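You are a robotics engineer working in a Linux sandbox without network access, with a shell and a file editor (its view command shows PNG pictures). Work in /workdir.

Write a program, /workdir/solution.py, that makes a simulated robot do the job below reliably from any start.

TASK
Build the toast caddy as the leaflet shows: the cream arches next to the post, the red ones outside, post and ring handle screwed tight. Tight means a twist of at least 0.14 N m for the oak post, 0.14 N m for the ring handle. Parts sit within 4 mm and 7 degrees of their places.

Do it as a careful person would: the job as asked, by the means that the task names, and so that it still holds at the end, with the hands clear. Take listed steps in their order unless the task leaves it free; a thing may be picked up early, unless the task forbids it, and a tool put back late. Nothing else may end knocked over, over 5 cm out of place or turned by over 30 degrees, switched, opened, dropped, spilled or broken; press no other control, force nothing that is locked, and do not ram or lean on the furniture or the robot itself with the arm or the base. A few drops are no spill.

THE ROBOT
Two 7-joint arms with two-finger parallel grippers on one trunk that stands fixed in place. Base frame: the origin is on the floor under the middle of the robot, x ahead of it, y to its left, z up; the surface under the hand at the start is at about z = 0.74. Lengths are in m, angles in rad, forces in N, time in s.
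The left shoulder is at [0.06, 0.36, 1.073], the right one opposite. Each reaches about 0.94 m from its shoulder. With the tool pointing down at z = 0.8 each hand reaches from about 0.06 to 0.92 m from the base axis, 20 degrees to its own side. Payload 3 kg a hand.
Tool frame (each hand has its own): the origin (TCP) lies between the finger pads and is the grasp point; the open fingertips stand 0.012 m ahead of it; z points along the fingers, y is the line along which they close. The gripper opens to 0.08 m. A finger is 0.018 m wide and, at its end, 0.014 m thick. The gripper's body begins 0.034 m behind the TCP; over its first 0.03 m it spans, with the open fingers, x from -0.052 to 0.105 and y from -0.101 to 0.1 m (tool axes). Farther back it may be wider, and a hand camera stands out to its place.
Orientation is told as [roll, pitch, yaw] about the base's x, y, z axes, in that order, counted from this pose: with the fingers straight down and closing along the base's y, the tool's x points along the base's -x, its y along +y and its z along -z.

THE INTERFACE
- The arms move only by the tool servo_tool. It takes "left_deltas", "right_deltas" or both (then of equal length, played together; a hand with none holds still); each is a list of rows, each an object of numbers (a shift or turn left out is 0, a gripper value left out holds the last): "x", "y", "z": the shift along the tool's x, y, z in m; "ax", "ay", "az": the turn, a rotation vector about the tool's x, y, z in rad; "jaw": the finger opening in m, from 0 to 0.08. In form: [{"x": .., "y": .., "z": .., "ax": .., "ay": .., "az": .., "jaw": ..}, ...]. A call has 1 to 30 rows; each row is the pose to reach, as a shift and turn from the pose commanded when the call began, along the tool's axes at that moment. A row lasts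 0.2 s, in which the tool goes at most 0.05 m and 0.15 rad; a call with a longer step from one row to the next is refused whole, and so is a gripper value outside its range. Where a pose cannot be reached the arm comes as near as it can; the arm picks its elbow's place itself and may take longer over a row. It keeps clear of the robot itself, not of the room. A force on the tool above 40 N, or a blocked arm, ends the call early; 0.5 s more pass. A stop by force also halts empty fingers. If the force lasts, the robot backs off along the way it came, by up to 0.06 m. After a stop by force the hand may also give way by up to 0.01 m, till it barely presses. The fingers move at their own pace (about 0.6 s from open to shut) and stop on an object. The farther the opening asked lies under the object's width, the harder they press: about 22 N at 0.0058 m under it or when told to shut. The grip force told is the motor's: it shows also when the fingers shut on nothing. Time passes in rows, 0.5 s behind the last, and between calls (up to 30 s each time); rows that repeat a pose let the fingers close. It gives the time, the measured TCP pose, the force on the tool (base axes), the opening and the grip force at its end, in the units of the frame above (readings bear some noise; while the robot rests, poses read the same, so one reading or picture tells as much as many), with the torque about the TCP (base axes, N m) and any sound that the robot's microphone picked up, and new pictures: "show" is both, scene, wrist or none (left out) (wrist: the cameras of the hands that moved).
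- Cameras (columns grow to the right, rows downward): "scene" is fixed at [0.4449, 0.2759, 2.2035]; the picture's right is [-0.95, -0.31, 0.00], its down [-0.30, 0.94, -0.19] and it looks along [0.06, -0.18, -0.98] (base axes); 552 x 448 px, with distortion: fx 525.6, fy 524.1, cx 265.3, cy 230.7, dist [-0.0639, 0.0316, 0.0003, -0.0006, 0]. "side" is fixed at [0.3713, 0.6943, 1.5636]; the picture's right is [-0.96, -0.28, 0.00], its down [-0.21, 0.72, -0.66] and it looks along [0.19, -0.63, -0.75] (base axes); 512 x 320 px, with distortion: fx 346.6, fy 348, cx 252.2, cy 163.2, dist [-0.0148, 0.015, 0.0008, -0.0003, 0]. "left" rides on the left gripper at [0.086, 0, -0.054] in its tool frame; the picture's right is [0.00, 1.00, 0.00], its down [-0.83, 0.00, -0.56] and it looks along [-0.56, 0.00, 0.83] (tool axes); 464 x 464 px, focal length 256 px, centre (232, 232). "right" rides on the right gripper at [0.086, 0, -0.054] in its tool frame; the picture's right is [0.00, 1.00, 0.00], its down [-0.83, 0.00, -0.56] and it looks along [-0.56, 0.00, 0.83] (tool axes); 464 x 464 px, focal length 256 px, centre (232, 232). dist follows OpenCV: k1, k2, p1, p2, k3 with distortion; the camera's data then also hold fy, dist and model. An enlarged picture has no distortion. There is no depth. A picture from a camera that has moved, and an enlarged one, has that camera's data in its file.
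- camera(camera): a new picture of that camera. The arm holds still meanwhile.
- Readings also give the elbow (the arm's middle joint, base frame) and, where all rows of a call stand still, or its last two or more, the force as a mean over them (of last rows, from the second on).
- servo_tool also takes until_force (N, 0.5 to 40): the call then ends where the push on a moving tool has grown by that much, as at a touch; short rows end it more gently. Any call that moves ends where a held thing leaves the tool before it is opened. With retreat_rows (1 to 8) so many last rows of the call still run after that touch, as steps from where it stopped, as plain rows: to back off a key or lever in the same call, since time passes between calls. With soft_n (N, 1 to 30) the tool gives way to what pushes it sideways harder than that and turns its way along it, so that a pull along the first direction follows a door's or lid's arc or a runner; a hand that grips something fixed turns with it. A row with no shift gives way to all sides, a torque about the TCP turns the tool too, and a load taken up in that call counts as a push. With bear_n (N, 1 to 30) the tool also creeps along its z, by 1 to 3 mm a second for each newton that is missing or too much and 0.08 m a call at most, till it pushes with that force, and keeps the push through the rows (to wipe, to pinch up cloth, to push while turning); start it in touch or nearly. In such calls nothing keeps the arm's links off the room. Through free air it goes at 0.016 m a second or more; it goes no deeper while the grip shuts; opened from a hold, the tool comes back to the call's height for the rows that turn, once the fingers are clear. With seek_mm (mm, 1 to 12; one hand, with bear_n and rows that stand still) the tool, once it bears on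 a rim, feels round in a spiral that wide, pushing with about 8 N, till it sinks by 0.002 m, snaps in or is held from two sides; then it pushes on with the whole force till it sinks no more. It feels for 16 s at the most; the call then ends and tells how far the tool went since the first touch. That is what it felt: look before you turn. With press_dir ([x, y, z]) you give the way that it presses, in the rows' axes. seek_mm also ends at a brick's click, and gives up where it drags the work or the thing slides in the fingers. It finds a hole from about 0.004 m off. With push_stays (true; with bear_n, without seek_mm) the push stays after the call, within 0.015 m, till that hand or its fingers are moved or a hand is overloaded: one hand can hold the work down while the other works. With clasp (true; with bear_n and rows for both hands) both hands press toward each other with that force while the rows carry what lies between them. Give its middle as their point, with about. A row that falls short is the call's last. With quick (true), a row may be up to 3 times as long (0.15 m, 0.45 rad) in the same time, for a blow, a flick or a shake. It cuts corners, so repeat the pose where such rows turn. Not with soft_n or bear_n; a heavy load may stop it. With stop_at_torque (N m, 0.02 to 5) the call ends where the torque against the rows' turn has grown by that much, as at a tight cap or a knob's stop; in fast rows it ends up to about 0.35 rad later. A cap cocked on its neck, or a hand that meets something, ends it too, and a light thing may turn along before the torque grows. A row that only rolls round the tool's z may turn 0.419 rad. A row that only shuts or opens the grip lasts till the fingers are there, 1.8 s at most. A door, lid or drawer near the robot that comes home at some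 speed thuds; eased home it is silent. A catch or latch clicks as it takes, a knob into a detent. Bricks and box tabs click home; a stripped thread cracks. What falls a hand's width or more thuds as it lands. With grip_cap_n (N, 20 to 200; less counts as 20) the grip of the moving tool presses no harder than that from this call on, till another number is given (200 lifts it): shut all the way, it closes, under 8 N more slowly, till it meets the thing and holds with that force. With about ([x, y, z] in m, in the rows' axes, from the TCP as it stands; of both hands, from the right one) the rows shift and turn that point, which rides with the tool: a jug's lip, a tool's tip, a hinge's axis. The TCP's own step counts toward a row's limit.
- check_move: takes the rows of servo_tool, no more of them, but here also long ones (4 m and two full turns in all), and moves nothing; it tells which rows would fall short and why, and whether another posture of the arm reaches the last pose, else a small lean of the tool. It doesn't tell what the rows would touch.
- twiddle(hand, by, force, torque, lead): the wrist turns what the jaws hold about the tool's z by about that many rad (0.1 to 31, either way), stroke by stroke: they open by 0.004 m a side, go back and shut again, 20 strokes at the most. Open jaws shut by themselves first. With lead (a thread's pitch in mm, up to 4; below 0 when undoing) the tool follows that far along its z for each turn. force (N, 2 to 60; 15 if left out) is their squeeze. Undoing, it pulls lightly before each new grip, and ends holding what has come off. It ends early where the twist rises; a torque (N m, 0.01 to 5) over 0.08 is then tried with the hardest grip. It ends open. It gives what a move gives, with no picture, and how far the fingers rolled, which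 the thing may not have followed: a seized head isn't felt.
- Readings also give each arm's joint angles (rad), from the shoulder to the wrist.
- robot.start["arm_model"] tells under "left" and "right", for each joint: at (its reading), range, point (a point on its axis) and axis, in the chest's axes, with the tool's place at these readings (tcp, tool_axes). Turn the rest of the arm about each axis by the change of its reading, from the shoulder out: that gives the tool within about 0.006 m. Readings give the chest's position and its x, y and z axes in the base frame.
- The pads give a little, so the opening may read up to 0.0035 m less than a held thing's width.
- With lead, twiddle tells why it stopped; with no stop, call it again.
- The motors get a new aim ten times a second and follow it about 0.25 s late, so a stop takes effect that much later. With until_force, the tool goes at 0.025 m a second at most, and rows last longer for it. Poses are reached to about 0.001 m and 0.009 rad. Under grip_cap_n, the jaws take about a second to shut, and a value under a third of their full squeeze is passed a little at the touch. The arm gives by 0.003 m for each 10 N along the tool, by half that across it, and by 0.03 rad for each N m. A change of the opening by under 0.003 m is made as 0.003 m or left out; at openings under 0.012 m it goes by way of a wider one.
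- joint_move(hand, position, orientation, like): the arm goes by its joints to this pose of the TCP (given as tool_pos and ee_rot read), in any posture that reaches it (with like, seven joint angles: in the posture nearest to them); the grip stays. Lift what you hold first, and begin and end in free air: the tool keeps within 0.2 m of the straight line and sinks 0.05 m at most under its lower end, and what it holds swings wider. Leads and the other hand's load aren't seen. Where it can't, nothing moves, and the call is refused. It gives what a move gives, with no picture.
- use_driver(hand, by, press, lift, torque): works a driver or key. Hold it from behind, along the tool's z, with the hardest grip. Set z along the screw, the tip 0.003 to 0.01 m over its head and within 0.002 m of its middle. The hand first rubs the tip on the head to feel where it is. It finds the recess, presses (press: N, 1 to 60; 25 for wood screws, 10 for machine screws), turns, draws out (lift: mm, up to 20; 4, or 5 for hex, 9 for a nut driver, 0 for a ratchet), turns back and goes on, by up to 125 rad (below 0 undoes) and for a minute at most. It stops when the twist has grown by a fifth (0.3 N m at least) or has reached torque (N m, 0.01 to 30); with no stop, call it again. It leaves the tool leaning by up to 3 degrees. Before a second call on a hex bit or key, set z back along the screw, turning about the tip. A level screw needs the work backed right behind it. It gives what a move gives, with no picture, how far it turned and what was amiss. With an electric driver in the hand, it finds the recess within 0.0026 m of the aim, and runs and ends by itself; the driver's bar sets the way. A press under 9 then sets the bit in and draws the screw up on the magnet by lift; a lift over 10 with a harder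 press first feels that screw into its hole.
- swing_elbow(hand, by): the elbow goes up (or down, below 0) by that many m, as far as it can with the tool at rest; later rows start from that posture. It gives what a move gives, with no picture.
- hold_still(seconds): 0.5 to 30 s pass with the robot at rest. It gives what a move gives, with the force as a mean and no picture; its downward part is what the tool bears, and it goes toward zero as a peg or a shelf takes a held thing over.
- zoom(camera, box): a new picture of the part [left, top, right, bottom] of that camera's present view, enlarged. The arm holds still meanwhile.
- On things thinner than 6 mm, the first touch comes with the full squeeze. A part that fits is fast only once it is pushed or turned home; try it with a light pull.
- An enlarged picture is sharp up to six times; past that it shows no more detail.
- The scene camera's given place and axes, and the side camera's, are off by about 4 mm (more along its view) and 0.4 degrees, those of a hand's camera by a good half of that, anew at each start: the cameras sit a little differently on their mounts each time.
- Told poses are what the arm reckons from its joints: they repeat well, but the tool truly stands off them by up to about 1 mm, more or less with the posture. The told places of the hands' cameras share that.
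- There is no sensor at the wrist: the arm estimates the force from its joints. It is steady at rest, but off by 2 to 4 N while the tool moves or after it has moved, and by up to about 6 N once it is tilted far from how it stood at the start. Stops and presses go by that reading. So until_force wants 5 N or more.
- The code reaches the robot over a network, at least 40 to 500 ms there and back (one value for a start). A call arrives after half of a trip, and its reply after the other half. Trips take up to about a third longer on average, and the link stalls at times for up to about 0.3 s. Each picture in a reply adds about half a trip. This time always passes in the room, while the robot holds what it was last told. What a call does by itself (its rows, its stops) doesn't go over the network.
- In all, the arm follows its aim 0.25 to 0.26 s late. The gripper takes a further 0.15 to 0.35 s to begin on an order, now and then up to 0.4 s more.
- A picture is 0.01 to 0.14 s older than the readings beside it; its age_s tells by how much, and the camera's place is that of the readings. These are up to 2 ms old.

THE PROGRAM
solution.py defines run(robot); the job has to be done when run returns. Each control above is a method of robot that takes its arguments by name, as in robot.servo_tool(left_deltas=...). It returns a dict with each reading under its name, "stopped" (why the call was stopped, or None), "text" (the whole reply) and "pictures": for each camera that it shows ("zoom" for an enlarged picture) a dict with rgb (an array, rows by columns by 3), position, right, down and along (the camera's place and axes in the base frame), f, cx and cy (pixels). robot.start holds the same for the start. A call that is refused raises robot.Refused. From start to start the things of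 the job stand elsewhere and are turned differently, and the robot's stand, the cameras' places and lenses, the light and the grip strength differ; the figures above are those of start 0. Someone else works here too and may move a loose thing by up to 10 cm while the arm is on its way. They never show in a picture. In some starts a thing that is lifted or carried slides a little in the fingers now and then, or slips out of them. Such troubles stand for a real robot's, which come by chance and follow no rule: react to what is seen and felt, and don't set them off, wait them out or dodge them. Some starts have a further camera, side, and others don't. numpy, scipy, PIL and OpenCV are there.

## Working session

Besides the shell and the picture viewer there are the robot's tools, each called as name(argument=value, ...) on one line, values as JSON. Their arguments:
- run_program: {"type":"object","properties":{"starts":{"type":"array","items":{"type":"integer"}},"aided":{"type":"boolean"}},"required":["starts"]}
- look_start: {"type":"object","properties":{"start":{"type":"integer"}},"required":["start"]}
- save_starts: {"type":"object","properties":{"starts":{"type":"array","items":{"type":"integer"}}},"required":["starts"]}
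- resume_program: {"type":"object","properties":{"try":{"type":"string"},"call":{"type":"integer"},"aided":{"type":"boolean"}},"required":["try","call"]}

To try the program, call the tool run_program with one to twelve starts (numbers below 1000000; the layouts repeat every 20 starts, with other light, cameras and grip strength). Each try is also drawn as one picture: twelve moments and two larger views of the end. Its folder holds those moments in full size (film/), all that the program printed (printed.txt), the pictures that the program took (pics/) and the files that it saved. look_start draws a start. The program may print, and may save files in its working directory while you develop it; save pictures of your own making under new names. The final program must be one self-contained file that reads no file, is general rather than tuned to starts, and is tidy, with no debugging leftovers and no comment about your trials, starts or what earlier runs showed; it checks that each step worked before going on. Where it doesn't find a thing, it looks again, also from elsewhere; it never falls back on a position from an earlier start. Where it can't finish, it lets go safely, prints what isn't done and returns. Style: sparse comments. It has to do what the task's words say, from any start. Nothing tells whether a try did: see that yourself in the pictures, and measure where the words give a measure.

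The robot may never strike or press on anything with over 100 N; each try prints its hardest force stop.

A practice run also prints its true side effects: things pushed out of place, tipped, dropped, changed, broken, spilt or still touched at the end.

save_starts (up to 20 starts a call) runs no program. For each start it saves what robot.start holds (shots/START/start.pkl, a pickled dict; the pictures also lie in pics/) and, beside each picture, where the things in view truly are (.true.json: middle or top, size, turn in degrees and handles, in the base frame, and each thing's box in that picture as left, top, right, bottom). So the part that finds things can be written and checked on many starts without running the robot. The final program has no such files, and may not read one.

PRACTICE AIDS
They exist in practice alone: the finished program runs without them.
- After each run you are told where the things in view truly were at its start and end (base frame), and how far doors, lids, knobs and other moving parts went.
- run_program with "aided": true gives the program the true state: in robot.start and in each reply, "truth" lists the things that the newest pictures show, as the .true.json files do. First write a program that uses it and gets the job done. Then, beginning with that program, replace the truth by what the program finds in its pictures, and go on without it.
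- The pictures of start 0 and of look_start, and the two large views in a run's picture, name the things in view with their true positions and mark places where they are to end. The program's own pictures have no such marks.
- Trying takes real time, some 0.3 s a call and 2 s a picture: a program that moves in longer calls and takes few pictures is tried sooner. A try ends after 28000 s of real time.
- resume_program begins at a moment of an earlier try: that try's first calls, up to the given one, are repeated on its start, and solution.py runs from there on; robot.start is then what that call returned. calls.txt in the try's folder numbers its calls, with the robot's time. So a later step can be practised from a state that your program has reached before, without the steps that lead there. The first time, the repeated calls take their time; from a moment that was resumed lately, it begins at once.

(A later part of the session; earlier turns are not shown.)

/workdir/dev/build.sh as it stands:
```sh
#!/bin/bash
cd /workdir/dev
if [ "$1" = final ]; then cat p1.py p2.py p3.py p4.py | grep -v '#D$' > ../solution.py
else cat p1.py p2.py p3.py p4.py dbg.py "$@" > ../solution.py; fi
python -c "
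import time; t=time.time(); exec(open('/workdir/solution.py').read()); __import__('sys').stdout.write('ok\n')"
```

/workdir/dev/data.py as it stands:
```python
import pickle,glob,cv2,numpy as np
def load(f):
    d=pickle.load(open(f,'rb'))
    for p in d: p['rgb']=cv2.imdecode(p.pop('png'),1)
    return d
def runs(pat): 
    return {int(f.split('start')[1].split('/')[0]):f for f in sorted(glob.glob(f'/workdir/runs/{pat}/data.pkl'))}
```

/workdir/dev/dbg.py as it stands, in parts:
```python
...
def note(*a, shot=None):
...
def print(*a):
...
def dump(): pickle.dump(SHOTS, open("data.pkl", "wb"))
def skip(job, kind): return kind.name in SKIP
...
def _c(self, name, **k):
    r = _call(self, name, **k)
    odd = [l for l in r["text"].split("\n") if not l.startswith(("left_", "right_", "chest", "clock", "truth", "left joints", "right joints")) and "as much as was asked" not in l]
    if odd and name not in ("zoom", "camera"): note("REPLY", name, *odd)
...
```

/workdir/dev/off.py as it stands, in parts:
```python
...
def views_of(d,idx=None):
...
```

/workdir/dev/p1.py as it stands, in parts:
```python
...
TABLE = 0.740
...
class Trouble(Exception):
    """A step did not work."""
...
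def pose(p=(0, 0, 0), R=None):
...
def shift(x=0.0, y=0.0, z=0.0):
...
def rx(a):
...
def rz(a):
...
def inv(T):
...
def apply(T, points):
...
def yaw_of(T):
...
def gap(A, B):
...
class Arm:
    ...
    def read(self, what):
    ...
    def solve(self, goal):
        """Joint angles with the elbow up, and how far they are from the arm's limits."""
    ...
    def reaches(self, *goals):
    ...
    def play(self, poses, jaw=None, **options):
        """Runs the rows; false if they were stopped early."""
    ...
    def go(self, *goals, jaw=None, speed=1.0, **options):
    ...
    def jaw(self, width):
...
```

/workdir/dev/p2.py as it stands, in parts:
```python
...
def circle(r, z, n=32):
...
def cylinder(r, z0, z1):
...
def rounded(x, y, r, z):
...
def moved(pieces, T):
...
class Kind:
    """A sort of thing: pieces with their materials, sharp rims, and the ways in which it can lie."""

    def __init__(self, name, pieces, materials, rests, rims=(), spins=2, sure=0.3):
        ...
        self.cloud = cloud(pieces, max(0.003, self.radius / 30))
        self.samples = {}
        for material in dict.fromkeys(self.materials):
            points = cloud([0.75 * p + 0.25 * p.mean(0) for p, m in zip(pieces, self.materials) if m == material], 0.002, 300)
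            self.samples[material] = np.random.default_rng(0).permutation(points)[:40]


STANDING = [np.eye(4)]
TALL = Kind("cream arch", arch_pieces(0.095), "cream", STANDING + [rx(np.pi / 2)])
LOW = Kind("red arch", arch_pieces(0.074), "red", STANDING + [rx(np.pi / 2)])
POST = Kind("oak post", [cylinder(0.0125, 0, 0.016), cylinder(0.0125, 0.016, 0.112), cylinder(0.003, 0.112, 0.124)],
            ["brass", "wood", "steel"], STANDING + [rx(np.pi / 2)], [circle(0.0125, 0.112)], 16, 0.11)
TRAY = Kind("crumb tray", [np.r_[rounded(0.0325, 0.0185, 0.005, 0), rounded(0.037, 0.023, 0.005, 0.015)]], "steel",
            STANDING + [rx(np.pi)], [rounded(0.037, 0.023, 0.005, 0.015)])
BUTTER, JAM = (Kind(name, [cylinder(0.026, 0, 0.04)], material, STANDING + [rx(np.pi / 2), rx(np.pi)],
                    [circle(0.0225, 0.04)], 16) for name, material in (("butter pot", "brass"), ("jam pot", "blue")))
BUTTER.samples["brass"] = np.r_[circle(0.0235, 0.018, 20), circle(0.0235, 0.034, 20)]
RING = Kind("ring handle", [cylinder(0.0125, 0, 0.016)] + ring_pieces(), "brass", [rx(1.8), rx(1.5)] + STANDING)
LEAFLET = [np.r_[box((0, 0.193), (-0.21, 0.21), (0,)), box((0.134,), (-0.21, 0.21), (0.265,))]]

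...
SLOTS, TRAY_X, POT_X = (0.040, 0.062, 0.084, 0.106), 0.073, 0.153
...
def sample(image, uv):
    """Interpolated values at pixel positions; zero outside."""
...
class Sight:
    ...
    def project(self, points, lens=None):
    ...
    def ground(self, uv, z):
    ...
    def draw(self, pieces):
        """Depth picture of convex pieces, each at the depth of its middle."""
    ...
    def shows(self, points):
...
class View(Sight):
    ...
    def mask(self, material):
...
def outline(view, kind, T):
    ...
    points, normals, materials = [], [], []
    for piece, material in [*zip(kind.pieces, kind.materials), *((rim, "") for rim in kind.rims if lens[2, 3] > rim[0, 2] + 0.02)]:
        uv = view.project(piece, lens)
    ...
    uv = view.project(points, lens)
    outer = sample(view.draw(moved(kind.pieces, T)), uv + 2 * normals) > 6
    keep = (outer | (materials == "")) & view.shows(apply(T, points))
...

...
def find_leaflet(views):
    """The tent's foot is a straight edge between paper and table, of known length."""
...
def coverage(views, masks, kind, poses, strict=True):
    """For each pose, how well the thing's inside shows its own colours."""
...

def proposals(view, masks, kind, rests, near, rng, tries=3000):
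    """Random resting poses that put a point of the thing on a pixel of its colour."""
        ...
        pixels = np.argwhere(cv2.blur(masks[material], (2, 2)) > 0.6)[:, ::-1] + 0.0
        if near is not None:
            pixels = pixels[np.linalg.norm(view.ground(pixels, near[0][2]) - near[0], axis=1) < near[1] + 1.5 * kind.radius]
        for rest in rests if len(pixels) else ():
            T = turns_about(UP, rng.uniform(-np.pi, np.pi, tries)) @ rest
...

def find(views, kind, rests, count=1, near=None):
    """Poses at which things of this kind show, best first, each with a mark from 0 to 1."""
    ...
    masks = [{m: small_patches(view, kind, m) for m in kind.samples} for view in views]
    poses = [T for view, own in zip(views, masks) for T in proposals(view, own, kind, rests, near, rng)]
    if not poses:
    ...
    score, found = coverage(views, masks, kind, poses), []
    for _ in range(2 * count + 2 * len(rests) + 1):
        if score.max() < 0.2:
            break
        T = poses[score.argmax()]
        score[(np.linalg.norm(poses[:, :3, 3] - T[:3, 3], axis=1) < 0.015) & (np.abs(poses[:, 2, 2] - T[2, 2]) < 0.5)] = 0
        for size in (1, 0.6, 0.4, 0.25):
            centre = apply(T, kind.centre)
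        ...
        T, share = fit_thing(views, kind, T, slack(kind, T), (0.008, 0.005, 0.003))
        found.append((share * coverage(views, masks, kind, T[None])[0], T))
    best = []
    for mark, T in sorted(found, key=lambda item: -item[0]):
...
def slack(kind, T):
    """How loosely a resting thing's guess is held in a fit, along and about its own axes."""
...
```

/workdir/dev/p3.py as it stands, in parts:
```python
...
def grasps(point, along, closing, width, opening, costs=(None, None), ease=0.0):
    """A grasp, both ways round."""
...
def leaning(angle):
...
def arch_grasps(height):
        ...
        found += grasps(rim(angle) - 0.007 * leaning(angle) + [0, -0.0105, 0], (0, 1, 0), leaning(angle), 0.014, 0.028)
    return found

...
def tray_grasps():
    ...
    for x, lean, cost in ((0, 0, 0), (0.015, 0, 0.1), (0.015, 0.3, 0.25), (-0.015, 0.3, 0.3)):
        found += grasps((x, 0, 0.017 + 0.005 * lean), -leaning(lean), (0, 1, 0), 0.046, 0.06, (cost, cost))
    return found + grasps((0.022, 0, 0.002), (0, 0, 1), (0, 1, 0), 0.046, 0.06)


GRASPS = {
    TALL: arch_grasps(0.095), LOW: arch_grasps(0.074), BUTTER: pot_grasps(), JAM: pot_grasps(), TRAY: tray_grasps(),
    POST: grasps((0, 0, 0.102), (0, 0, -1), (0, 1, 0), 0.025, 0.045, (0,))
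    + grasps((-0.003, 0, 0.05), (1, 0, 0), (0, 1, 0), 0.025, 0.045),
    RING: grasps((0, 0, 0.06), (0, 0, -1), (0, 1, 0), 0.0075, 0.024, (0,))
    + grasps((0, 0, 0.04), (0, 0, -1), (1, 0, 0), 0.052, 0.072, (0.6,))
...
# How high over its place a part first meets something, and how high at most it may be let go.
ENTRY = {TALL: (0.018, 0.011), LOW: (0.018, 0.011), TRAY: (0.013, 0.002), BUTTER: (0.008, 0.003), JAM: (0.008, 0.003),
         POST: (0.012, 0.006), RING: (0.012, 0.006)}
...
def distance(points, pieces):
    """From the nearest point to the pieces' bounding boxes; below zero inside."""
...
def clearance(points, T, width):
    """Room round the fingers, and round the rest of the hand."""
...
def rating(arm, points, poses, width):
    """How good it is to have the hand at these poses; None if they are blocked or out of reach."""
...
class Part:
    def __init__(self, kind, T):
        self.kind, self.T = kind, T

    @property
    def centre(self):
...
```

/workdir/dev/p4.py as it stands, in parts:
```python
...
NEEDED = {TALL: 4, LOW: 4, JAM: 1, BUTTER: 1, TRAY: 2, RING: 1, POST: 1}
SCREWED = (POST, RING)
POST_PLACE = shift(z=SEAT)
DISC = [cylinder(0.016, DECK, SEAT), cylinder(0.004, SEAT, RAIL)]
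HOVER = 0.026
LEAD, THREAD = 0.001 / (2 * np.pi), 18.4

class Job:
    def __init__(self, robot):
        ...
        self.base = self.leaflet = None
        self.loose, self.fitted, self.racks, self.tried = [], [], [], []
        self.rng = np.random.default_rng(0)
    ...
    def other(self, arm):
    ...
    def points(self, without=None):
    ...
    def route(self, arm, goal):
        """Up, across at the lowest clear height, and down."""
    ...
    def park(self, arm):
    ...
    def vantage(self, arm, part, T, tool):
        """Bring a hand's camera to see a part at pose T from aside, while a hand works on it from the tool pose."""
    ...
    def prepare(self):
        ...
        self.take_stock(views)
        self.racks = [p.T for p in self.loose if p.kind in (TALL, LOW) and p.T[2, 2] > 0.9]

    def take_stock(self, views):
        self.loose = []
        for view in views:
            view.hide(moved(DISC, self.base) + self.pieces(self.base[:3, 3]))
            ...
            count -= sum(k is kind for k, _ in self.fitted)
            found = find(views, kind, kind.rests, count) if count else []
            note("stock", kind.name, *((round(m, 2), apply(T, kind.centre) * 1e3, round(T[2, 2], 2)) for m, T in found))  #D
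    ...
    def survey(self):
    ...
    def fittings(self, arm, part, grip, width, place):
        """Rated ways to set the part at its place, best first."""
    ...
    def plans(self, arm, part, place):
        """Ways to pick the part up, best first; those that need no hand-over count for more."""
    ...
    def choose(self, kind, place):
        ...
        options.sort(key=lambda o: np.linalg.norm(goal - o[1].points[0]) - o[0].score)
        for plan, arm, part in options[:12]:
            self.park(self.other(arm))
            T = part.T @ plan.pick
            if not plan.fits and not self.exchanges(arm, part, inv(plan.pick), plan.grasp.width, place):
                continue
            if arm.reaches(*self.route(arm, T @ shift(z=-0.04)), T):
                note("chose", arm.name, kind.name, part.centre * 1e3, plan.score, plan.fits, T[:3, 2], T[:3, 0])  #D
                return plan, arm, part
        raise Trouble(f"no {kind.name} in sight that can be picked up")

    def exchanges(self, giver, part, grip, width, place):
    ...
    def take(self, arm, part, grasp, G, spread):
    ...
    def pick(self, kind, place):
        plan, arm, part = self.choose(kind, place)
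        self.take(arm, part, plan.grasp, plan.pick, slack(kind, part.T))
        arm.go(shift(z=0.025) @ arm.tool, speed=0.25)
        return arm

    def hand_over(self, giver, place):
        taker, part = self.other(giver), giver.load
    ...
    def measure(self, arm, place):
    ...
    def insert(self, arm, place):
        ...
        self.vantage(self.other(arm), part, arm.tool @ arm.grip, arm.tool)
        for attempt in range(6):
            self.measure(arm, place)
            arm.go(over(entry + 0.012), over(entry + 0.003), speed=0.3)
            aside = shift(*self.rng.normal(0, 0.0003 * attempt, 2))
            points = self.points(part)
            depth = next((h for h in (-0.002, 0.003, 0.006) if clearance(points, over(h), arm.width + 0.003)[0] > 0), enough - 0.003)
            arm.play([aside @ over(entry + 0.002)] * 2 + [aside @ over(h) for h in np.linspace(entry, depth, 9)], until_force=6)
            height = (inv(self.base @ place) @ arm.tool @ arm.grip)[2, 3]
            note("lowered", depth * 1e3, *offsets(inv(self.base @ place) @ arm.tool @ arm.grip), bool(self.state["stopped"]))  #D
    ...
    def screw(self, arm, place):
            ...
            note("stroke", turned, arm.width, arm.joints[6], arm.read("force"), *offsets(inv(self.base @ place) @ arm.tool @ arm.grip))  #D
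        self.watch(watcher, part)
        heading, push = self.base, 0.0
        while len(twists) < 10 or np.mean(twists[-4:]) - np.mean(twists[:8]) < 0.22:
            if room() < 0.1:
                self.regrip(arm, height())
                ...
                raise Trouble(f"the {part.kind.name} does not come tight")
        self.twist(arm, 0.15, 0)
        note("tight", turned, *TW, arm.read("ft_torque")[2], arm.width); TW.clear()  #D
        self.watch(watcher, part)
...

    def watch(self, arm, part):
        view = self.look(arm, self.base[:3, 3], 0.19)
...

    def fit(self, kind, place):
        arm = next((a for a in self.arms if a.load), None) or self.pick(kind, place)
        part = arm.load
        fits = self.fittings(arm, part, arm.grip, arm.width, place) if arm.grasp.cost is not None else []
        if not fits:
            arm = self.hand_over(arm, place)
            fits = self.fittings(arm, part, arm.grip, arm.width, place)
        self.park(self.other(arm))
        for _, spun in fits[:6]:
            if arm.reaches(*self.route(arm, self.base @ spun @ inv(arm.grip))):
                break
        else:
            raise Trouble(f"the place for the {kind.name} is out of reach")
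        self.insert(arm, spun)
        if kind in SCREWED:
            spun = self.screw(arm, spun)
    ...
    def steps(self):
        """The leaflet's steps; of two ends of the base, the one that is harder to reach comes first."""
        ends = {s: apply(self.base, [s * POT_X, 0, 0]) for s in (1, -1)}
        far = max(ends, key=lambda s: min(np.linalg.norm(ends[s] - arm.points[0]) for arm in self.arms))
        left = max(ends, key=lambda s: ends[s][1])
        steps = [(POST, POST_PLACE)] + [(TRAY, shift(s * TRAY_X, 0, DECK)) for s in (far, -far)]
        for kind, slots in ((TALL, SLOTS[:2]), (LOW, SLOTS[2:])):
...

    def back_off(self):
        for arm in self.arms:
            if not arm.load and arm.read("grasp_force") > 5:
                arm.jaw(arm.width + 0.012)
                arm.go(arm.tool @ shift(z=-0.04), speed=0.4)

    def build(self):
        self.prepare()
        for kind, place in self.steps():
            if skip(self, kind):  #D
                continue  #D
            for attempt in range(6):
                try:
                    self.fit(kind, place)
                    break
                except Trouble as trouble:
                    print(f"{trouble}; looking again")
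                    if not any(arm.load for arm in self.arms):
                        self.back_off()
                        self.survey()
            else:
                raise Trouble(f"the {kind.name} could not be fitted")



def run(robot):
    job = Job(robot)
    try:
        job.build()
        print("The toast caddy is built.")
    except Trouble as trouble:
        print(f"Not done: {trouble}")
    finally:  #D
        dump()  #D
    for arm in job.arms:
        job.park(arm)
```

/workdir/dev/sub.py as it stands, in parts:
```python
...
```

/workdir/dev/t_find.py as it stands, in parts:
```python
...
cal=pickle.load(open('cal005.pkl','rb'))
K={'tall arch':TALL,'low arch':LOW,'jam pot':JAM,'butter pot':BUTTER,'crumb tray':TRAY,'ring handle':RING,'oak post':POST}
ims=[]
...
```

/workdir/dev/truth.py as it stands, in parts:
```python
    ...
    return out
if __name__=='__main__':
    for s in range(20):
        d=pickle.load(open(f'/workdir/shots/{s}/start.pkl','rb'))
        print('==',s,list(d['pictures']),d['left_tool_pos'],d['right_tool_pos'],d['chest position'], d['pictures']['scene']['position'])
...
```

```bash
cd /workdir/dev
python - <<'E'
from sub import sub
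sub('p2.py','''TRAY = Kind("crumb tray", [np.r_[rounded(0.0325, 0.0185, 0.005, 0), rounded(0.037, 0.023, 0.005, 0.015)]], "steel",
            STANDING + [rx(np.pi)], [rounded(0.037, 0.023, 0.005, 0.015)])
BUTTER, JAM = (Kind(name, [cylinder(0.026, 0, 0.04)], material,''','''TRAY_RIM = rounded(0.037, 0.023, 0.005, 0.015)
TRAY = Kind("crumb tray", [TRAY_RIM, np.r_[TRAY_RIM, TRAY_RIM * [1, 1, 0]]], ["steel", None], STANDING)
BUTTER, JAM = (Kind(name, [np.r_[circle(0.023, 0), circle(0.0251, 0.0009), cylinder(0.026, 0.003, 0.04)]], material,''')
sub('p2.py','''    """A sort of thing: pieces with their materials, sharp rims, and the ways in which it can lie."""''',
'''    """A sort of thing: pieces with their materials (None: a mirror), sharp rims, and the ways in which it can lie."""''')
sub('p2.py','''        self.samples = {}
        for material in dict.fromkeys(self.materials):''','''        self.shown = [(piece, material) for piece, material in zip(pieces, self.materials) if material]
        self.samples = {}
        for material in dict.fromkeys(m for _, m in self.shown):''')
sub('p2.py','''for p, m in zip(pieces, self.materials) if m == material]''','''for p, m in self.shown if m == material]''')
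sub('p2.py','''[*zip(kind.pieces, kind.materials), *((rim''','''[*kind.shown, *((rim''')
sub('p2.py','''view.draw(moved(kind.pieces, T)), uv + 2''','''view.draw([apply(T, piece) for piece, _ in kind.shown]), uv + 2''')
sub('p3.py','BUTTER: (0.008, 0.003), JAM: (0.008, 0.003)','BUTTER: (0.008, 0.005), JAM: (0.008, 0.005)')
sub('p3.py','''    return found + grasps((0.022, 0, 0.002), (0, 0, 1), (0, 1, 0), 0.046, 0.06)''','''    return found''')
E
cat > t_plan.py <<'E'
from off import *
from truth import truth
import pickle
class R:
    class Refused(Exception): pass
K={'tall arch':TALL,'low arch':LOW,'jam pot':JAM,'butter pot':BUTTER,'crumb tray':TRAY,'ring handle':RING,'oak post':POST}
def setup(s):
    r=R(); r.start=pickle.load(open(f'/workdir/shots/{s}/start.pkl','rb')); j=Job(r)
    for t in truth(s):
        c=np.array(t['centre']); Y=rz(np.radians(t['yaw']))
        if 'base' in t['name']: j.base=pose(c-[0,0,.015])@Y
        elif 'leaflet' in t['name']: j.leaflet=pose([*c[:2],TABLE])@Y@rz(np.pi/2)@shift(-.0965)
        elif t['name'] in K:
            k=K[t['name']]
            if k in (TALL,LOW): Y=Y@rz(np.pi/2)
            if k is RING: Y=Y@rx(np.radians(t['tilt']))
            j.loose.append(Part(k,pose(c)@Y@pose(-k.centre)))
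    j.racks=[p.T for p in j.loose if p.kind in(TALL,LOW)]
    return j
if __name__=='__main__':
  for s in (map(int,sys.argv[1:]) if sys.argv[1:] else range(20)):
    j=setup(s); out=[]; t0=time.time()
    for kind,place in j.steps():
        opts=[(plan,arm,part) for part in j.loose if part.kind is kind for arm in j.arms if part.centre[1]*arm.side>-.15 for plan in j.plans(arm,part,place)[:6]]
        goal=(j.base@place)[:3,3]; opts.sort(key=lambda o:np.linalg.norm(goal-o[1].points[0])-o[0].score)
        if not opts: out.append(kind.name[:4]+' NONE'); part=next(p for p in j.loose if p.kind is kind)
        else:
            plan,arm,part=opts[0]; gi=[g is plan.grasp for g in GRASPS[kind]].index(True)
            ex='' if plan.fits else f'x{len(j.exchanges(arm,part,inv(plan.pick),plan.grasp.width,place))}'
            out.append(f'{kind.name[:2]}{arm.name[0].upper()}{gi}:{plan.score:.1f}{ex}')
        j.loose.remove(part); j.fitted.append((kind,place))
    print(s,' '.join(out),f'{time.time()-t0:.0f}s',flush=True)
E
(python t_plan.py 0 1 2 3 4 5 6 7 8 9 > /tmp/a.txt &  python t_plan.py 10 11 12 13 14 15 16 17 18 19 > /tmp/b.txt; wait); cat /tmp/a.txt /tmp/b.txt
```

```text
0 oaL0:4.8 crL3:3.8 crum NONE crR4:4.7 crR4:4.0 crL4:4.7 crL4:4.0 reR6:3.8 reR4:4.0 reL6:3.8 reL4:4.0 buL1:3.8 jaR3:4.0 riR3:-1.0x32 5s
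1 oaL0:4.7 crR3:3.5 crL3:3.8 crR4:4.7 crR4:4.0 crL4:4.7 crL4:4.0 reR6:3.8 reR4:4.0 reL6:3.8 reL4:4.0 buL2:3.2 jaR3:4.2 riR3:-1.0x32 5s
2 oaL0:4.8 crR3:2.2 crum NONE crL4:4.7 crL4:4.0 crR4:4.7 crR4:4.0 reL4:3.7 reL4:4.0 reR6:3.8 reR4:4.0 buL3:4.2 jaR3:4.2 riR2:-1.0x0 5s
3 oaL0:3.8 crR3:3.6 crum NONE crR6:4.3 crR4:3.8 crL6:4.1 crL6:3.8 reR6:3.8 reR6:3.8 reL6:3.7 reL6:3.8 buL3:4.2 jaR3:4.2 riR3:-1.7x32 5s
4 oaL0:4.8 crR3:3.7 crL5:3.2 crL4:4.7 crL4:4.0 crR4:4.7 crR4:4.0 reR6:3.8 reL4:4.0 reL6:3.8 reR4:4.0 buL3:3.7 jaR3:4.2 riR2:-1.0x0 5s
5 oaL0:4.8 crR3:3.6 crL3:3.7 crL4:4.7 crR4:4.0 crL4:4.7 crR4:4.0 reR6:3.8 reR4:4.0 reL6:3.8 reL4:4.0 buL3:4.2 jaR3:4.2 riR3:-2.5x29 6s
6 oaL0:4.8 crL3:3.4 crum NONE crL4:4.7 crL4:4.0 crR4:4.7 crR4:4.0 reL6:3.8 reL4:4.0 reR6:3.8 reR4:4.0 buL3:4.2 jaR3:4.1 riR3:-1.4x29 6s
7 oaL0:4.4 crL3:2.4 crum NONE crR4:4.6 crR4:4.0 crL6:4.6 crL4:3.9 reL6:3.8 reR4:4.0 reL6:3.8 reR4:3.9 buL3:4.2 jaR3:4.2 riR2:-1.4x0 6s
8 oaL0:3.7 crL3:3.7 crR3:3.0 crR4:4.7 crL4:3.9 crR6:4.1 crR6:3.8 reL6:3.8 reL6:3.8 reR6:3.7 reR6:3.8 buL3:4.2 jaR3:3.7 riR3:-2.2x32 6s
9 oaL0:4.8 crL3:3.8 crR3:3.8 crR4:4.7 crL4:4.0 crR4:4.7 crL4:4.0 reL6:3.8 reL4:4.0 reR6:3.8 reR4:4.0 buL3:4.2 jaR3:4.2 riR3:-1.0x32 6s
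10 oaL0:4.8 crR3:3.7 crL3:3.8 crL4:4.7 crL4:4.0 crR4:4.7 crR4:4.0 reL6:3.8 reL4:4.0 reL6:3.8 reR4:4.0 buL3:4.1 jaR3:4.0 riR7:-1.7x14 6s
11 oaL0:4.8 crR3:3.2 crL3:3.7 crR4:4.7 crR4:4.0 crL4:4.7 crL4:4.0 reR6:3.8 reR4:4.0 reL6:3.8 reL4:4.0 buL3:4.2 jaR0:-1.0x0 riR3:-1.0x32 6s
12 oaL0:4.8 crL3:3.8 crR5:3.5 crR4:4.7 crR4:4.0 crL4:4.7 crL4:4.0 reR6:3.8 reR4:4.0 reL6:3.8 reL4:4.0 buL3:3.9 jaR3:4.2 riR2:-1.0x0 5s
13 oaL0:4.2 crR3:3.7 crum NONE crR6:4.6 crR4:3.9 crL6:4.6 crL4:4.0 reR6:3.8 reR6:3.9 reL6:3.8 reL6:3.9 buL3:4.2 jaR3:4.2 riR3:-1.6x32 5s
14 oaL0:4.2 crL3:3.8 crR3:3.5 crL4:4.7 crR4:3.9 crR6:4.6 crL4:4.0 reR6:3.8 reL4:3.9 reR6:3.8 reL6:3.9 buL3:4.2 jaR3:3.9 riR3:-1.2x28 6s
15 oaL0:4.8 crR3:3.8 crL3:3.8 crL4:4.7 crL4:4.0 crR4:4.7 crR4:4.0 reL6:3.8 reR4:4.0 reL6:3.8 reR4:4.0 buL3:4.2 jaR3:4.2 riR3:-1.4x32 6s
16 oaL0:4.7 crum NONE crum NONE crR4:4.7 crR4:4.0 crL4:4.7 crL4:4.0 reR6:3.8 reR4:4.0 reL6:3.8 reL4:4.0 buL3:4.2 jaR3:3.6 riR2:-1.1x0 5s
17 oaL0:4.8 crL3:3.6 crL5:2.7 crL4:4.7 crL4:4.0 crR4:4.7 crR4:4.0 reL6:3.8 reL4:4.0 reR6:3.8 reR4:4.0 buL1:3.8 jaR3:4.2 riR3:-1.0x29 6s
18 oaL0:4.8 crL3:3.8 crum NONE crR4:4.7 crR4:4.0 crL4:4.7 crL4:4.0 reR6:3.8 reR4:4.0 reL6:3.8 reL4:4.0 buL3:3.9 jaR3:4.2 riR3:-1.2x32 6s
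19 oaL0:4.8 crR5:2.7 crum NONE crR4:4.7 crL4:4.0 crR4:4.7 crL4:4.0 reR6:3.8 reL4:4.0 reR6:3.8 reL4:4.0 buL3:4.2 jaR3:4.1 riR3:-1.0x32 5s
```

```bash
cd /workdir/dev; cat > t_why.py <<'E'
from t_plan import *
def why(j,arm,part,T,w,poses):
    pts=j.points(part); f,b=np.min([clearance(pts,P,w) for P in poses],axis=0); return f'{f*1e3:.0f}/{b*1e3:.0f}/{arm.solve(T)[1]:.2f}'
s,step=int(sys.argv[1]),int(sys.argv[2]); j=setup(s); st=j.steps()
for kind,place in st[:step]:
    j.loose.remove(next(p for p in j.loose if p.kind is kind)); j.fitted.append((kind,place))
kind,place=st[step]; print('base',j.base[:3,3],np.degrees(yaw_of(j.base)),'goal',(j.base@place)[:3,3],'leaf',j.leaflet[:3,3])
parts=[p for p in j.loose if p.kind is kind]
for gi,g in enumerate(GRASPS[kind]):
    if g.cost is None: continue
    o=[]
    for arm in j.arms:
        for sp in kind.spins[::max(1,len(kind.spins)//4)]:
            T=shift(z=ENTRY[kind][1]-.002)@j.base@place@sp@g.pose; o.append(arm.name[0]+why(j,arm,parts[0],T,g.width+.003,[T]))
    print(gi,*o)
E
python t_why.py 16 1; python t_why.py 11 12; python t_why.py 14 12; cd ..; python dev/mont.py dev/m.png 3 0.9 shots/16/pics/*scene.png shots/11/pics/*scene.png shots/14/pics/*scene.png
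```

```text
Traceback (most recent call last):
  File "/workdir/dev/t_why.py", line 7, in <module>
    kind,place=st[step]; print('base',j.base[:3,3],np.degrees(yaw_of(j.base)),'goal',(j.base@place)[:3,3],'leaf',j.leaflet[:3,3])
                                                                                                                 ~~~~~~~~~^^^^^^
TypeError: 'NoneType' object is not subscriptable
Traceback (most recent call last):
  File "/workdir/dev/t_why.py", line 7, in <module>
    kind,place=st[step]; print('base',j.base[:3,3],np.degrees(yaw_of(j.base)),'goal',(j.base@place)[:3,3],'leaf',j.leaflet[:3,3])
                                                                                                                 ~~~~~~~~~^^^^^^
TypeError: 'NoneType' object is not subscriptable
Traceback (most recent call last):
  File "/workdir/dev/t_why.py", line 7, in <module>
    kind,place=st[step]; print('base',j.base[:3,3],np.degrees(yaw_of(j.base)),'goal',(j.base@place)[:3,3],'leaf',j.leaflet[:3,3])
                                                                                                                 ~~~~~~~~~^^^^^^
TypeError: 'NoneType' object is not subscriptable
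```

View /workdir/dev/m.png

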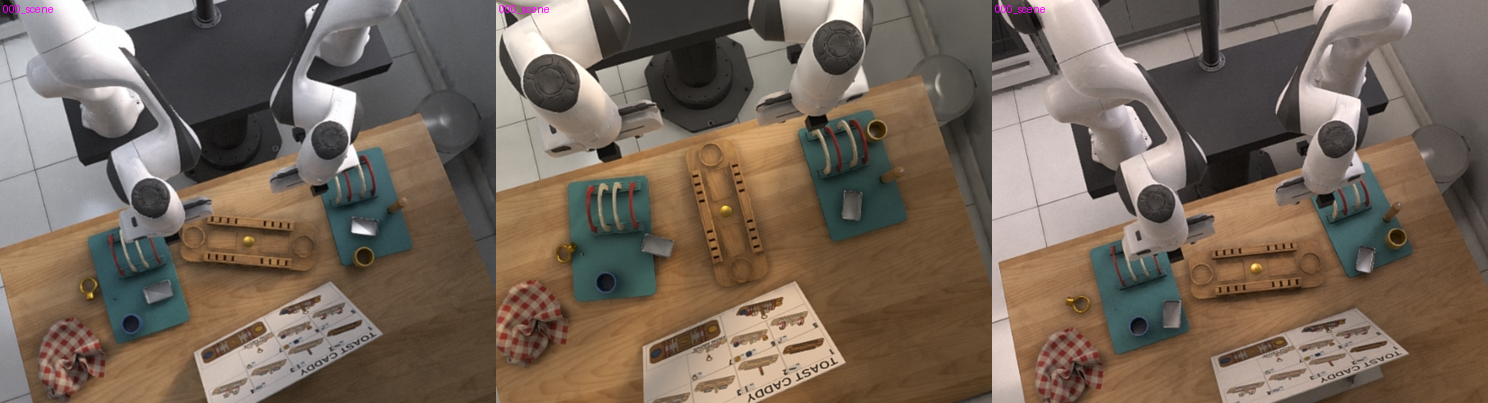

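```bash
cd /workdir/dev; head -10 ../runs/013_start34/log.txt | cut -c1-220; cat > t_leaf.py <<'E'
from off import *
for s,f in runs('013*').items():
    d=load(f); arms,vs=views_of(d,range(6)); L=find_leaflet(vs); print(s,None if L is None else (L[:3,3],np.degrees(yaw_of(L))))
E
python t_leaf.py; sed -i "s/,'leaf',j.leaflet\[:3,3\]//" t_why.py; python t_why.py 11 12; python t_why.py 14 12
```

```text
0 t16 find base 0.778
1 t32 calibrated 4 [1.8 1.1 -4.4 1.3 -0.3 -0.3] [-0.04 -0.05]
2 t48 calibrated 4 [1.5 0.8 0.1 -1.8 -1.9 -1.8] [-0.00 -0.02]
3 t53 stock cream arch (0.84 [420.6 -385.5 795.4] 1.0) (0.77 [420.3 -421.2 797.8] 1.0) (0.73 [421.0 233.2 794.9] 1.0) (0.61 [424.2 163.8 795.6] 1.0)
4 t53 stock red arch (0.71 [420.5 -349.6 784.7] 1.0) (0.68 [416.8 -456.7 785.9] 1.0) (0.55 [421.1 198.8 784.1] 1.0) (0.54 [418.7 267.3 783.3] 1.0)
5 t53 stock jam pot (0.8 [603.3 -444.8 764.0] -1.0)
6 t53 stock butter pot (0.51 [593.3 307.7 766.2] 0.99)
7 t53 stock crumb tray (0.91 [594.1 -351.9 754.0] 1.0) (0.86 [620.7 205.6 752.3] 1.0)
8 t53 stock ring handle (0.86 [484.2 -591.3 747.5] -0.07)
9 t53 stock oak post (0.16 [529.1 316.3 807.6] 1.0)
22 (array([ 0.84, -0.01,  0.74]), np.float64(10.478897849242571))
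30 (array([0.89, 0.1 , 0.74]), np.float64(0.1475882605867273))
31 (array([ 0.91, -0.14,  0.74]), np.float64(6.667247469246394))
32 (array([0.85, 0.06, 0.74]), np.float64(-7.353707004394479))
33 (array([0.73, 0.01, 0.74]), np.float64(-0.004758460797541383))
34 (array([ 0.74, -0.08,  0.74]), np.float64(-0.33578392405282353))
base [ 0.66 -0.05  0.74] 179.0 goal [ 0.81 -0.06  0.75]
0 l25/3/-1.00 l-8/-13/-1.00 l25/-14/-1.00 l-8/-13/-1.00 r25/3/-1.00 r-8/-13/-1.00 r25/-14/-1.00 r-8/-13/-1.00
1 l26/7/-1.00 l-8/-13/-1.00 l26/-14/-1.00 l-8/-13/-1.00 r26/7/-1.00 r-8/-13/-1.00 r26/-14/-1.00 r-8/-13/-1.00
2 l23/-12/-1.00 l-8/-13/-1.00 l23/10/-1.00 l-8/-13/-1.00 r23/-12/0.64 r-8/-13/0.38 r23/10/-1.00 r-8/-13/-1.00
3 l23/-6/-1.00 l-8/-13/-1.00 l23/21/-1.00 l-8/-13/-1.00 r23/-6/0.64 r-8/-13/0.42 r23/21/-1.00 r-8/-13/-1.00
base [ 0.55 -0.1   0.74] -102.0 goal [ 0.51 -0.24  0.75]
0 l25/-14/0.70 l-8/-13/0.70 l25/3/-0.21 l-8/-13/0.70 r25/-14/0.05 r-8/-13/0.20 r25/3/0.20 r-8/-13/0.20
1 l26/-14/0.70 l-8/-13/0.70 l26/7/-0.21 l-8/-13/0.71 r26/-14/0.05 r-8/-13/0.20 r26/7/0.20 r-8/-13/0.20
2 l23/10/-1.00 l-8/-13/-1.00 l23/-12/0.17 l-8/-13/0.80 r23/10/0.24 r-8/-13/0.44 r23/-12/0.35 r-8/-13/0.06
3 l23/19/-1.00 l-8/-13/-1.00 l23/-6/0.79 l-8/-13/0.80 r23/19/0.24 r-8/-13/0.44 r23/-6/-0.09 r-8/-13/0.06
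```

```bash
cd /workdir/dev; python - <<'E'
from sub import sub
# --- find
sub('p2.py','''def proposals(view, masks, kind, rests, near, rng, tries=3000):''','''def proposals(view, masks, kind, rests, rng, tries=3000):''')
sub('p2.py','''        if near is not None:
            pixels = pixels[np.linalg.norm(view.ground(pixels, near[0][2]) - near[0], axis=1) < near[1] + 1.5 * kind.radius]
''','''        pixels = pixels[np.all(np.abs(view.ground(pixels, TABLE + 0.02)[:, :2] - [0.6, 0]) < [0.42, 0.8], axis=1)]
''')
sub('p2.py','def find(views, kind, rests, count=1, near=None):','def find(views, kind, rests, count):')
sub('p2.py','proposals(view, own, kind, rests, near, rng)','proposals(view, own, kind, rests, rng)')
sub('p2.py','''    for _ in range(2 * count + 2 * len(rests) + 1):
        if score.max() < 0.2:
            break
        T = poses[score.argmax()]
        score[(np.linalg.norm(poses[:, :3, 3] - T[:3, 3], axis=1) < 0.015) & (np.abs(poses[:, 2, 2] - T[2, 2]) < 0.5)] = 0
''','''    for _ in range(2 * count + 3 * len(rests) + 5):
        if score.max() < 0.2:
            break
        T = poses[score.argmax()]
        near = 0.015 if kind in (TALL, LOW) and T[2, 2] > 0.9 else 0.022
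        score[(np.linalg.norm(poses[:, :3, 3] - T[:3, 3], axis=1) < near) & (np.abs(poses[:, 2, 2] - T[2, 2]) < 0.5)] = 0
''')
sub('p2.py','''        found.append((share * coverage(views, masks, kind, T[None])[0], T))
    best = []''','''        usual = abs(T[2, 2] - rests[0][2, 2]) < 0.6
        found.append((share * coverage(views, masks, kind, T[None])[0] * (1 if usual else 0.8), T))
    best = []''')
sub('p2.py','[rx(1.8), rx(1.5)] + STANDING)','[rx(1.7)] + STANDING)')
# --- grasps
sub('p3.py','''(0, 1, 0), 0.046, 0.06, (cost, cost))
    return found''','''(0, 1, 0), 0.046, 0.06, (cost, cost))
    for lean in (0, 0.3):
        found += grasps((0, 0, 0.018), (0, np.sin(lean), -np.cos(lean)), (1, 0, 0), 0.074, 0.08, ease=-lean)
    return found''')
sub('p3.py','''        self.kind, self.T = kind, T
''','''        self.kind, self.T, self.origin = kind, T, T
''')
# --- job
sub('p4.py','''        self.loose, self.fitted, self.racks, self.tried = [], [], [], []''','''        self.loose, self.fitted, self.racks, self.tried, self.views = [], [], [], [], []
        self.upset = set()''')
sub('p4.py','''        self.loose = []
        for view in views:''','''        self.loose, self.views = [], views
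        for view in views:''')
sub('p4.py','find(views, kind, kind.rests, count)','find(views, kind, kind.rests if kind in self.upset else kind.rests[:1], count)')
sub('p4.py','''        for plan, arm, part in options[:12]:
            self.park(self.other(arm))
            T = part.T @ plan.pick
            if not plan.fits and not self.exchanges(arm, part, inv(plan.pick), plan.grasp.width, place):
                continue
            if arm.reaches(*self.route(arm, T @ shift(z=-0.04)), T):
                note("chose", arm.name, kind.name, part.centre * 1e3, plan.score, plan.fits, T[:3, 2], T[:3, 0])  #D
                return plan, arm, part
''','''        for direct in (True, False):
            for plan, arm, part in options[:12]:
                if direct and not plan.fits and not self.exchanges(arm, part, inv(plan.pick), plan.grasp.width, place):
                    continue
                self.park(self.other(arm))
                T = part.T @ plan.pick
                if arm.reaches(*self.route(arm, T @ shift(z=-0.04)), T):
                    note("chose", arm.name, kind.name, part.centre * 1e3, plan.score, plan.fits, direct, [g is plan.grasp for g in GRASPS[kind]].index(True))  #D
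                    return plan, arm, part
''')
sub('p4.py','''        self.take(arm, part, plan.grasp, plan.pick, slack(kind, part.T))
''','''        self.take(arm, part, plan.grasp, plan.pick, slack(kind, part.T))
        part.origin = part.T
''')
sub('p4.py','''    def hand_over(self, giver, place):''','''    def spots(self, part, held):
        """Poses for putting a part down: where it came from, turned on the spot, or on bare table."""
        grid = np.mgrid[0.3:0.82:0.03, -0.63:0.64:0.03, TABLE:TABLE + 1].reshape(3, -1).T
        discs = grid[:, None] + np.r_[circle(0.5, 0, 6), circle(1, 0, 12)] * (part.kind.radius + 0.015)
        bare = np.any([np.all(v.shows(discs) & (sample(v.mask("wood"), v.project(discs)) > 0.5), axis=1) for v in self.views], axis=0)
        points, middle = self.points(part), pose(-part.kind.centre)
        home = apply(part.origin, part.kind.centre)
        yield part.origin
        for spot in [home, *sorted(grid[bare], key=lambda p: np.linalg.norm(p - home))]:
            for R in (part.origin[:3, :3], held[:3, :3]):
                for yaw in (0, 1.57, -1.57, 0.8, -0.8):
                    T = pose(spot) @ rz(yaw) @ pose(R=R) @ middle
                    T[2, 3] += (0.008 if spot is home else 0) + TABLE - apply(T, part.kind.cloud)[:, 2].min()
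                    if distance(apply(inv(T), points), [part.kind.cloud]) > 0.008:
                        yield T

    def put_down(self, arm, place=None):
        """Set the held part down; given its place, so that it can be taken up again with a grasp that suits."""
        part = arm.load
        points = self.points(part)
        for _, T in zip(range(150), self.spots(part, arm.tool @ arm.grip)):
            part.T, goal = T, T @ inv(arm.grip)
            if rating(arm, points, [goal, shift(z=0.04) @ goal], arm.width + 0.008) is None:
                continue
            if place is not None and not any(p.fits and p.score > 2.5 for a in self.arms for p in self.plans(a, part, place)):
                continue
            if arm.reaches(*self.route(arm, goal)):
                break
        else:
            raise Trouble(f"no room to put the {part.kind.name} down")
        note("put down", part.centre * 1e3, np.degrees(gap(T, part.origin)[1]))  #D
        arm.go(*self.route(arm, shift(z=0.025) @ goal))
        arm.go(shift(z=-0.011) @ goal, speed=0.04, until_force=6)
        self.let_go(arm)

    def hand_over(self, giver, place):''')
sub('p4.py','''        for attempt in range(6):
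            self.measure(arm, place)
            arm.go(over(entry + 0.012), over(entry + 0.003), speed=0.3)
            aside = shift(*self.rng.normal(0, 0.0003 * attempt, 2))
            points = self.points(part)
            depth = next((h for h in (-0.002, 0.003, 0.006) if clearance(points, over(h), arm.width + 0.003)[0] > 0), enough - 0.003)
            arm.play([aside @ over(entry + 0.002)] * 2 + [aside @ over(h) for h in np.linspace(entry, depth, 9)], until_force=6)
''','''        for attempt in range(8):
            self.measure(arm, place)
            arm.go(over(entry + 0.012), over(entry + 0.003), speed=0.3)
            aside = shift(*0.00065 * np.sqrt(attempt) * leaning(2.4 * attempt)[::2])
            points = self.points(part)
            depth = next(h for h in (-0.002, 0.002, 0.005, 0.008)
                         if h + 0.006 > enough or h + 0.0075 > enough > 0.004 > enough - 0.004 or clearance(points, over(h), arm.width + 0.003)[0] > 0)
            arm.play([aside @ over(h) for h in [entry + 0.002] * 2 + [*np.arange(entry, depth - 1e-4, -0.001)]], until_force=6)
''')
sub('p4.py','''            depth = next(h for h in (-0.002, 0.002, 0.005, 0.008)
                         if h + 0.006 > enough or h + 0.0075 > enough > 0.004 > enough - 0.004 or clearance(points, over(h), arm.width + 0.003)[0] > 0)
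''','''            depths = (-0.002, 0.002, 0.005, 0.008) if part.kind in ARCHES else (-0.002,)
            depth = next((h for h in depths if clearance(points, over(h), arm.width + 0.003)[0] > 0), depths[-1])
''')
sub('p4.py','SCREWED = (POST, RING)\n','')
sub('p2.py','''LEAFLET = [''','''ARCHES, SCREWED = (TALL, LOW), (POST, RING)
LEAFLET = [''')
sub('p2.py','kind in (TALL, LOW) and','kind in ARCHES and')
sub('p4.py','p.kind in (TALL, LOW)','p.kind in ARCHES')
sub('p4.py','''        while len(twists) < 10 or np.mean(twists[-4:]) - np.mean(twists[:8]) < 0.22:''','''        while len(twists) < 10 or max(np.mean(twists[-3:]), twists[-1] - 0.15) - np.mean(twists[:8]) < 0.27:''')
sub('p4.py','''        self.twist(arm, 0.15, 0)
''','')
sub('p4.py','''        self.watch(watcher, part)
        return pose(place''','''        self.watch(watcher, part)
        if part.kind is POST:
            self.draw_near(arm, push)
        return pose(place''')
sub('p4.py','''    def watch(self, arm, part):''','''    def far_end(self):
        """Which end of the base is harder to reach, and how far it is from the nearer shoulder."""
        reach = {s: min(np.linalg.norm((apply(self.base, [s * POT_X, 0, 0]) - arm.points[0])[:2]) for arm in self.arms) for s in (1, -1)}
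        return max(reach.items(), key=lambda item: item[1])

    def draw_near(self, arm, push):
        """Slide the base lengthwise by its post until both ends are in reach."""
        end, reach = self.far_end()
        if reach > REACH + 0.005:
            start = shift(z=push + 0.001) @ arm.tool
            arm.go(start, pose(-end * min((reach - REACH) / 0.85, 0.09) * self.base[:3, 0]) @ start, speed=0.08)
            self.base = shift(*(arm.tool - start)[:2, 3]) @ self.base
            arm.go(shift(z=-0.003) @ arm.tool, speed=0.05, until_force=6)
            arm.load.T = arm.tool @ arm.grip
            self.vantage(self.other(arm), arm.load, arm.load.T, arm.tool)
            self.watch(self.other(arm), arm.load)

    def watch(self, arm, part):''')
sub('p4.py','HOVER = 0.026\n','HOVER, REACH = 0.026, 0.76\n')
sub('p4.py','''        ends = {s: apply(self.base, [s * POT_X, 0, 0]) for s in (1, -1)}
        far = max(ends, key=lambda s: min(np.linalg.norm(ends[s] - arm.points[0]) for arm in self.arms))
        left = max(ends, key=lambda s: ends[s][1])
''','''        far, left = self.far_end()[0], np.copysign(1, self.base[1, 0])
''')
sub('p4.py','''        arm = next((a for a in self.arms if a.load), None) or self.pick(kind, place)
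        part = arm.load
        fits = self.fittings(arm, part, arm.grip, arm.width, place) if arm.grasp.cost is not None else []
        if not fits:
            arm = self.hand_over(arm, place)
            fits = self.fittings(arm, part, arm.grip, arm.width, place)
        self.park(self.other(arm))
        for _, spun in fits[:6]:
            if arm.reaches(*self.route(arm, self.base @ spun @ inv(arm.grip))):
                break
        else:
            raise Trouble(f"the place for the {kind.name} is out of reach")
        self.insert(arm, spun)
''','''        arm, spun = self.fetch(kind, place)
        part = arm.load
        self.insert(arm, spun)
''')
sub('p4.py','''    def fit(self, kind, place):''','''    def fetch(self, kind, place):
        """Get a part into a hand that can bring it to its place."""
        for _ in range(4):
            arm = next((a for a in self.arms if a.load), None) or self.pick(kind, place)
            self.park(self.other(arm))
            fits = self.fittings(arm, arm.load, arm.grip, arm.width, place) if arm.grasp.cost is not None else []
            for _, spun in fits[:6]:
                if arm.reaches(*self.route(arm, self.base @ spun @ inv(arm.grip))):
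                    return arm, spun
            if self.exchanges(arm, arm.load, arm.grip, arm.grasp.width, place):
                self.hand_over(arm, place)
            else:
                self.put_down(arm, place)
        raise Trouble(f"the place for the {kind.name} is out of reach")

    def fit(self, kind, place):''')
s=open('p4.py').read()
s=s[:s.index('    def back_off(self):')]+'''    def back_off(self):
        for arm in self.arms:
            if not arm.load and arm.read("grasp_force") > 5:
                arm.jaw(arm.width + 0.012)
                arm.go(arm.tool @ shift(z=-0.04), speed=0.4)

    def empty_hands(self):
        for arm in self.arms:
            if arm.load:
                self.put_down(arm)
        self.back_off()

    def do(self, kind, place):
        for attempt in range(8):
            try:
                if attempt % 2 == 0:
                    self.empty_hands()
                if attempt and not any(arm.load for arm in self.arms):
                    self.back_off()
                    self.survey()
                return self.fit(kind, place)
            except (Trouble, self.robot.Refused) as trouble:
                print(f"{trouble}; trying again")
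                self.upset.add(kind)
        raise Trouble(f"the {kind.name} could not be fitted")

    def build(self):
        self.prepare()
        for kind, place in self.steps():
            if skip(self, kind):  #D
                continue  #D
            self.do(kind, place)


def run(robot):
    job = Job(robot)
    try:
        job.build()
        print("The toast caddy is built.")
    except (Trouble, robot.Refused) as trouble:
        missing = {kind.name: count - sum(k is kind for k, _ in job.fitted) for kind, count in NEEDED.items()}
        print(f"Not done: {trouble}. Not fitted:", ", ".join(f"{n} {name}" for name, n in missing.items() if n))
    finally:  #D
        dump()  #D
    try:
        job.empty_hands()
        for arm in job.arms:
            job.park(arm)
    except (Trouble, robot.Refused) as trouble:
        print(f"The hands are not clear: {trouble}")
'''
open('p4.py','w').write(s)
sub('dbg.py','''and "as much as was asked" not in l]''','''and "as much as was asked" not in l and not l.startswith("stops so far")]''')
sub('t_plan.py','''    j=setup(s); out=[]; t0=time.time()
''','''    j=setup(s); t0=time.time(); e,r=j.far_end(); out=[f'{r:.3f}']
    if r>REACH+.005: j.base=j.base@shift(-e*min((r-REACH)/.85,.09))
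''')
sub('t_plan.py','''            out.append(f'{kind.name[:2]}''','''            if kind in(TRAY,RING,JAM,BUTTER) or plan.score<3.3: out.append(f'{kind.name[:2]}''')
E
./build.sh; (python t_plan.py 0 1 2 3 4 5 6 7 8 9 > /tmp/a.txt &  python t_plan.py 10 11 12 13 14 15 16 17 18 19 > /tmp/b.txt; wait); cat /tmp/a.txt /tmp/b.txt
```

```text
ok
0 0.779 crL3:3.8 crR8:-1.5x0 buL3:3.8 jaR3:3.7 riR2:-1.0x0 6s
1 0.567 crR3:3.5 crL3:3.8 buL2:3.2 jaR3:4.2 riR3:-1.0x32 6s
2 0.637 crR3:2.2 crL9:-1.3x0 buL3:4.2 jaR3:4.2 riR2:-1.0x0 6s
3 0.539 crR3:3.6 crL11:-1.8x0 buL3:4.2 jaR3:4.2 riR3:-1.7x32 6s
4 0.718 crR3:3.7 crL5:3.2 buL3:3.7 jaR3:4.2 riR2:-1.0x0 6s
5 0.625 crR3:3.6 crL3:3.7 buL3:4.2 jaR3:4.2 riR3:-2.5x29 6s
6 0.721 crL3:3.4 crR9:-1.0x0 buL3:4.2 jaR3:4.1 riR3:-1.4x29 7s
7 0.594 crL3:2.4 crR11:-2.0x0 buL3:4.2 jaR3:4.2 riR2:-1.4x0 6s
8 0.520 crL3:3.7 crR3:3.0 buL3:4.2 jaR3:3.7 riR3:-2.2x32 7s
9 0.660 crL3:3.8 crR3:3.8 buL3:4.2 jaR3:4.2 riR3:-1.0x32 6s
10 0.797 crR3:3.7 crL3:3.8 buL3:3.9 jaR3:4.2 riR7:-1.7x14 6s
11 0.810 crL3:3.7 crR3:3.2 buL3:4.2 jaR1:3.8 riR3:-1.0x32 6s
12 0.745 crL3:3.8 crR5:3.5 buL3:3.9 jaR3:4.2 riR2:-1.0x0 6s
13 0.581 crR3:3.7 crL9:-1.2x0 buL3:4.2 jaR3:4.2 riR3:-1.6x32 6s
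14 0.601 crL3:3.8 crR3:3.5 buL3:4.2 jaR3:3.9 riR3:-1.2x28 6s
15 0.590 crR3:3.8 crL3:3.8 buL3:4.2 jaR3:4.2 riR3:-1.4x32 6s
16 0.635 crR8:-1.0x0 crL9:-1.5x0 buL3:4.2 jaR3:3.6 riR2:-1.1x0 6s
17 0.782 crL3:3.6 crL5:2.6 buL1:3.8 jaR3:4.2 riR3:-1.0x29 7s
18 0.752 crL3:3.8 crR11:-2.5x0 buL3:3.9 jaR3:4.2 riR3:-1.2x32 6s
19 0.653 crR5:2.7 crL8:-2.1x0 buL3:4.2 jaR3:4.1 riR3:-1.0x32 6s
```

```bash
cd /workdir/dev; cat > t_stock.py <<'E'
from t_plan import *
import multiprocessing as mp
def one(a):
    s,f=a; j=setup(s%20); tr=j.loose; d=load(f); arms,vs=views_of(d,range(6)); t0=time.time()
    j.leaflet=find_leaflet(vs); j.take_stock(vs); out=[]
    for k,n in NEEDED.items():
        got=[p for p in j.loose if p.kind is k]
        e=[min([np.linalg.norm(g.centre-p.centre)*1e3 for g in got]+[999]) for p in tr if p.kind is k]
        out.append(k.name[:3]+':'+','.join(f'{x:.0f}' for x in e))
        if k is TRAY: out.append('tilt'+','.join(f'{np.degrees(np.arccos(g.T[2,2])):.0f}' for g in got))
    return f'{s} '+' '.join(out)+f' {time.time()-t0:.0f}s'
if __name__=='__main__':
    R_={}
    for p in sys.argv[1:]: R_.update(runs(p))
    for r in mp.Pool(2).imap(one,R_.items()): print(r,flush=True)
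E
OMP_NUM_THREADS=1 python t_stock.py '012*' '013*'
```

```text
0 cre:1,1,1,2 red:2,1,1,1 jam:2 but:2 cru:3,3 tilt10,0 rin:1 oak:3 9s
21 cre:2,2,2,2 red:4,3,2,3 jam:3 but:4 cru:4,3 tilt2,1 rin:3 oak:2 9s
22 cre:3,2,2,2 red:2,2,1,2 jam:0 but:3 cru:1,2 tilt1,6 rin:1 oak:2 8s
28 cre:2,2,3,4 red:2,2,2,3 jam:1 but:2 cru:2,2 tilt1,5 rin:2 oak:1 9s
30 cre:2,2,2,3 red:5,2,1,3 jam:2 but:3 cru:4,3 tilt1,5 rin:2 oak:4 8s
31 cre:2,2,2,2 red:1,1,2,1 jam:1 but:2 cru:3,2 tilt2,13 rin:1 oak:6 9s
32 cre:1,1,2,1 red:4,1,1,0 jam:1 but:1 cru:3,2 tilt2,3 rin:2 oak:2 9s
33 cre:2,2,2,3 red:2,2,2,2 jam:1 but:3 cru:1,2 tilt3,3 rin:1 oak:2 9s
34 cre:1,2,2,3 red:3,2,2,2 jam:2 but:7 cru:3,3 tilt2,1 rin:2 oak:4 8s
```

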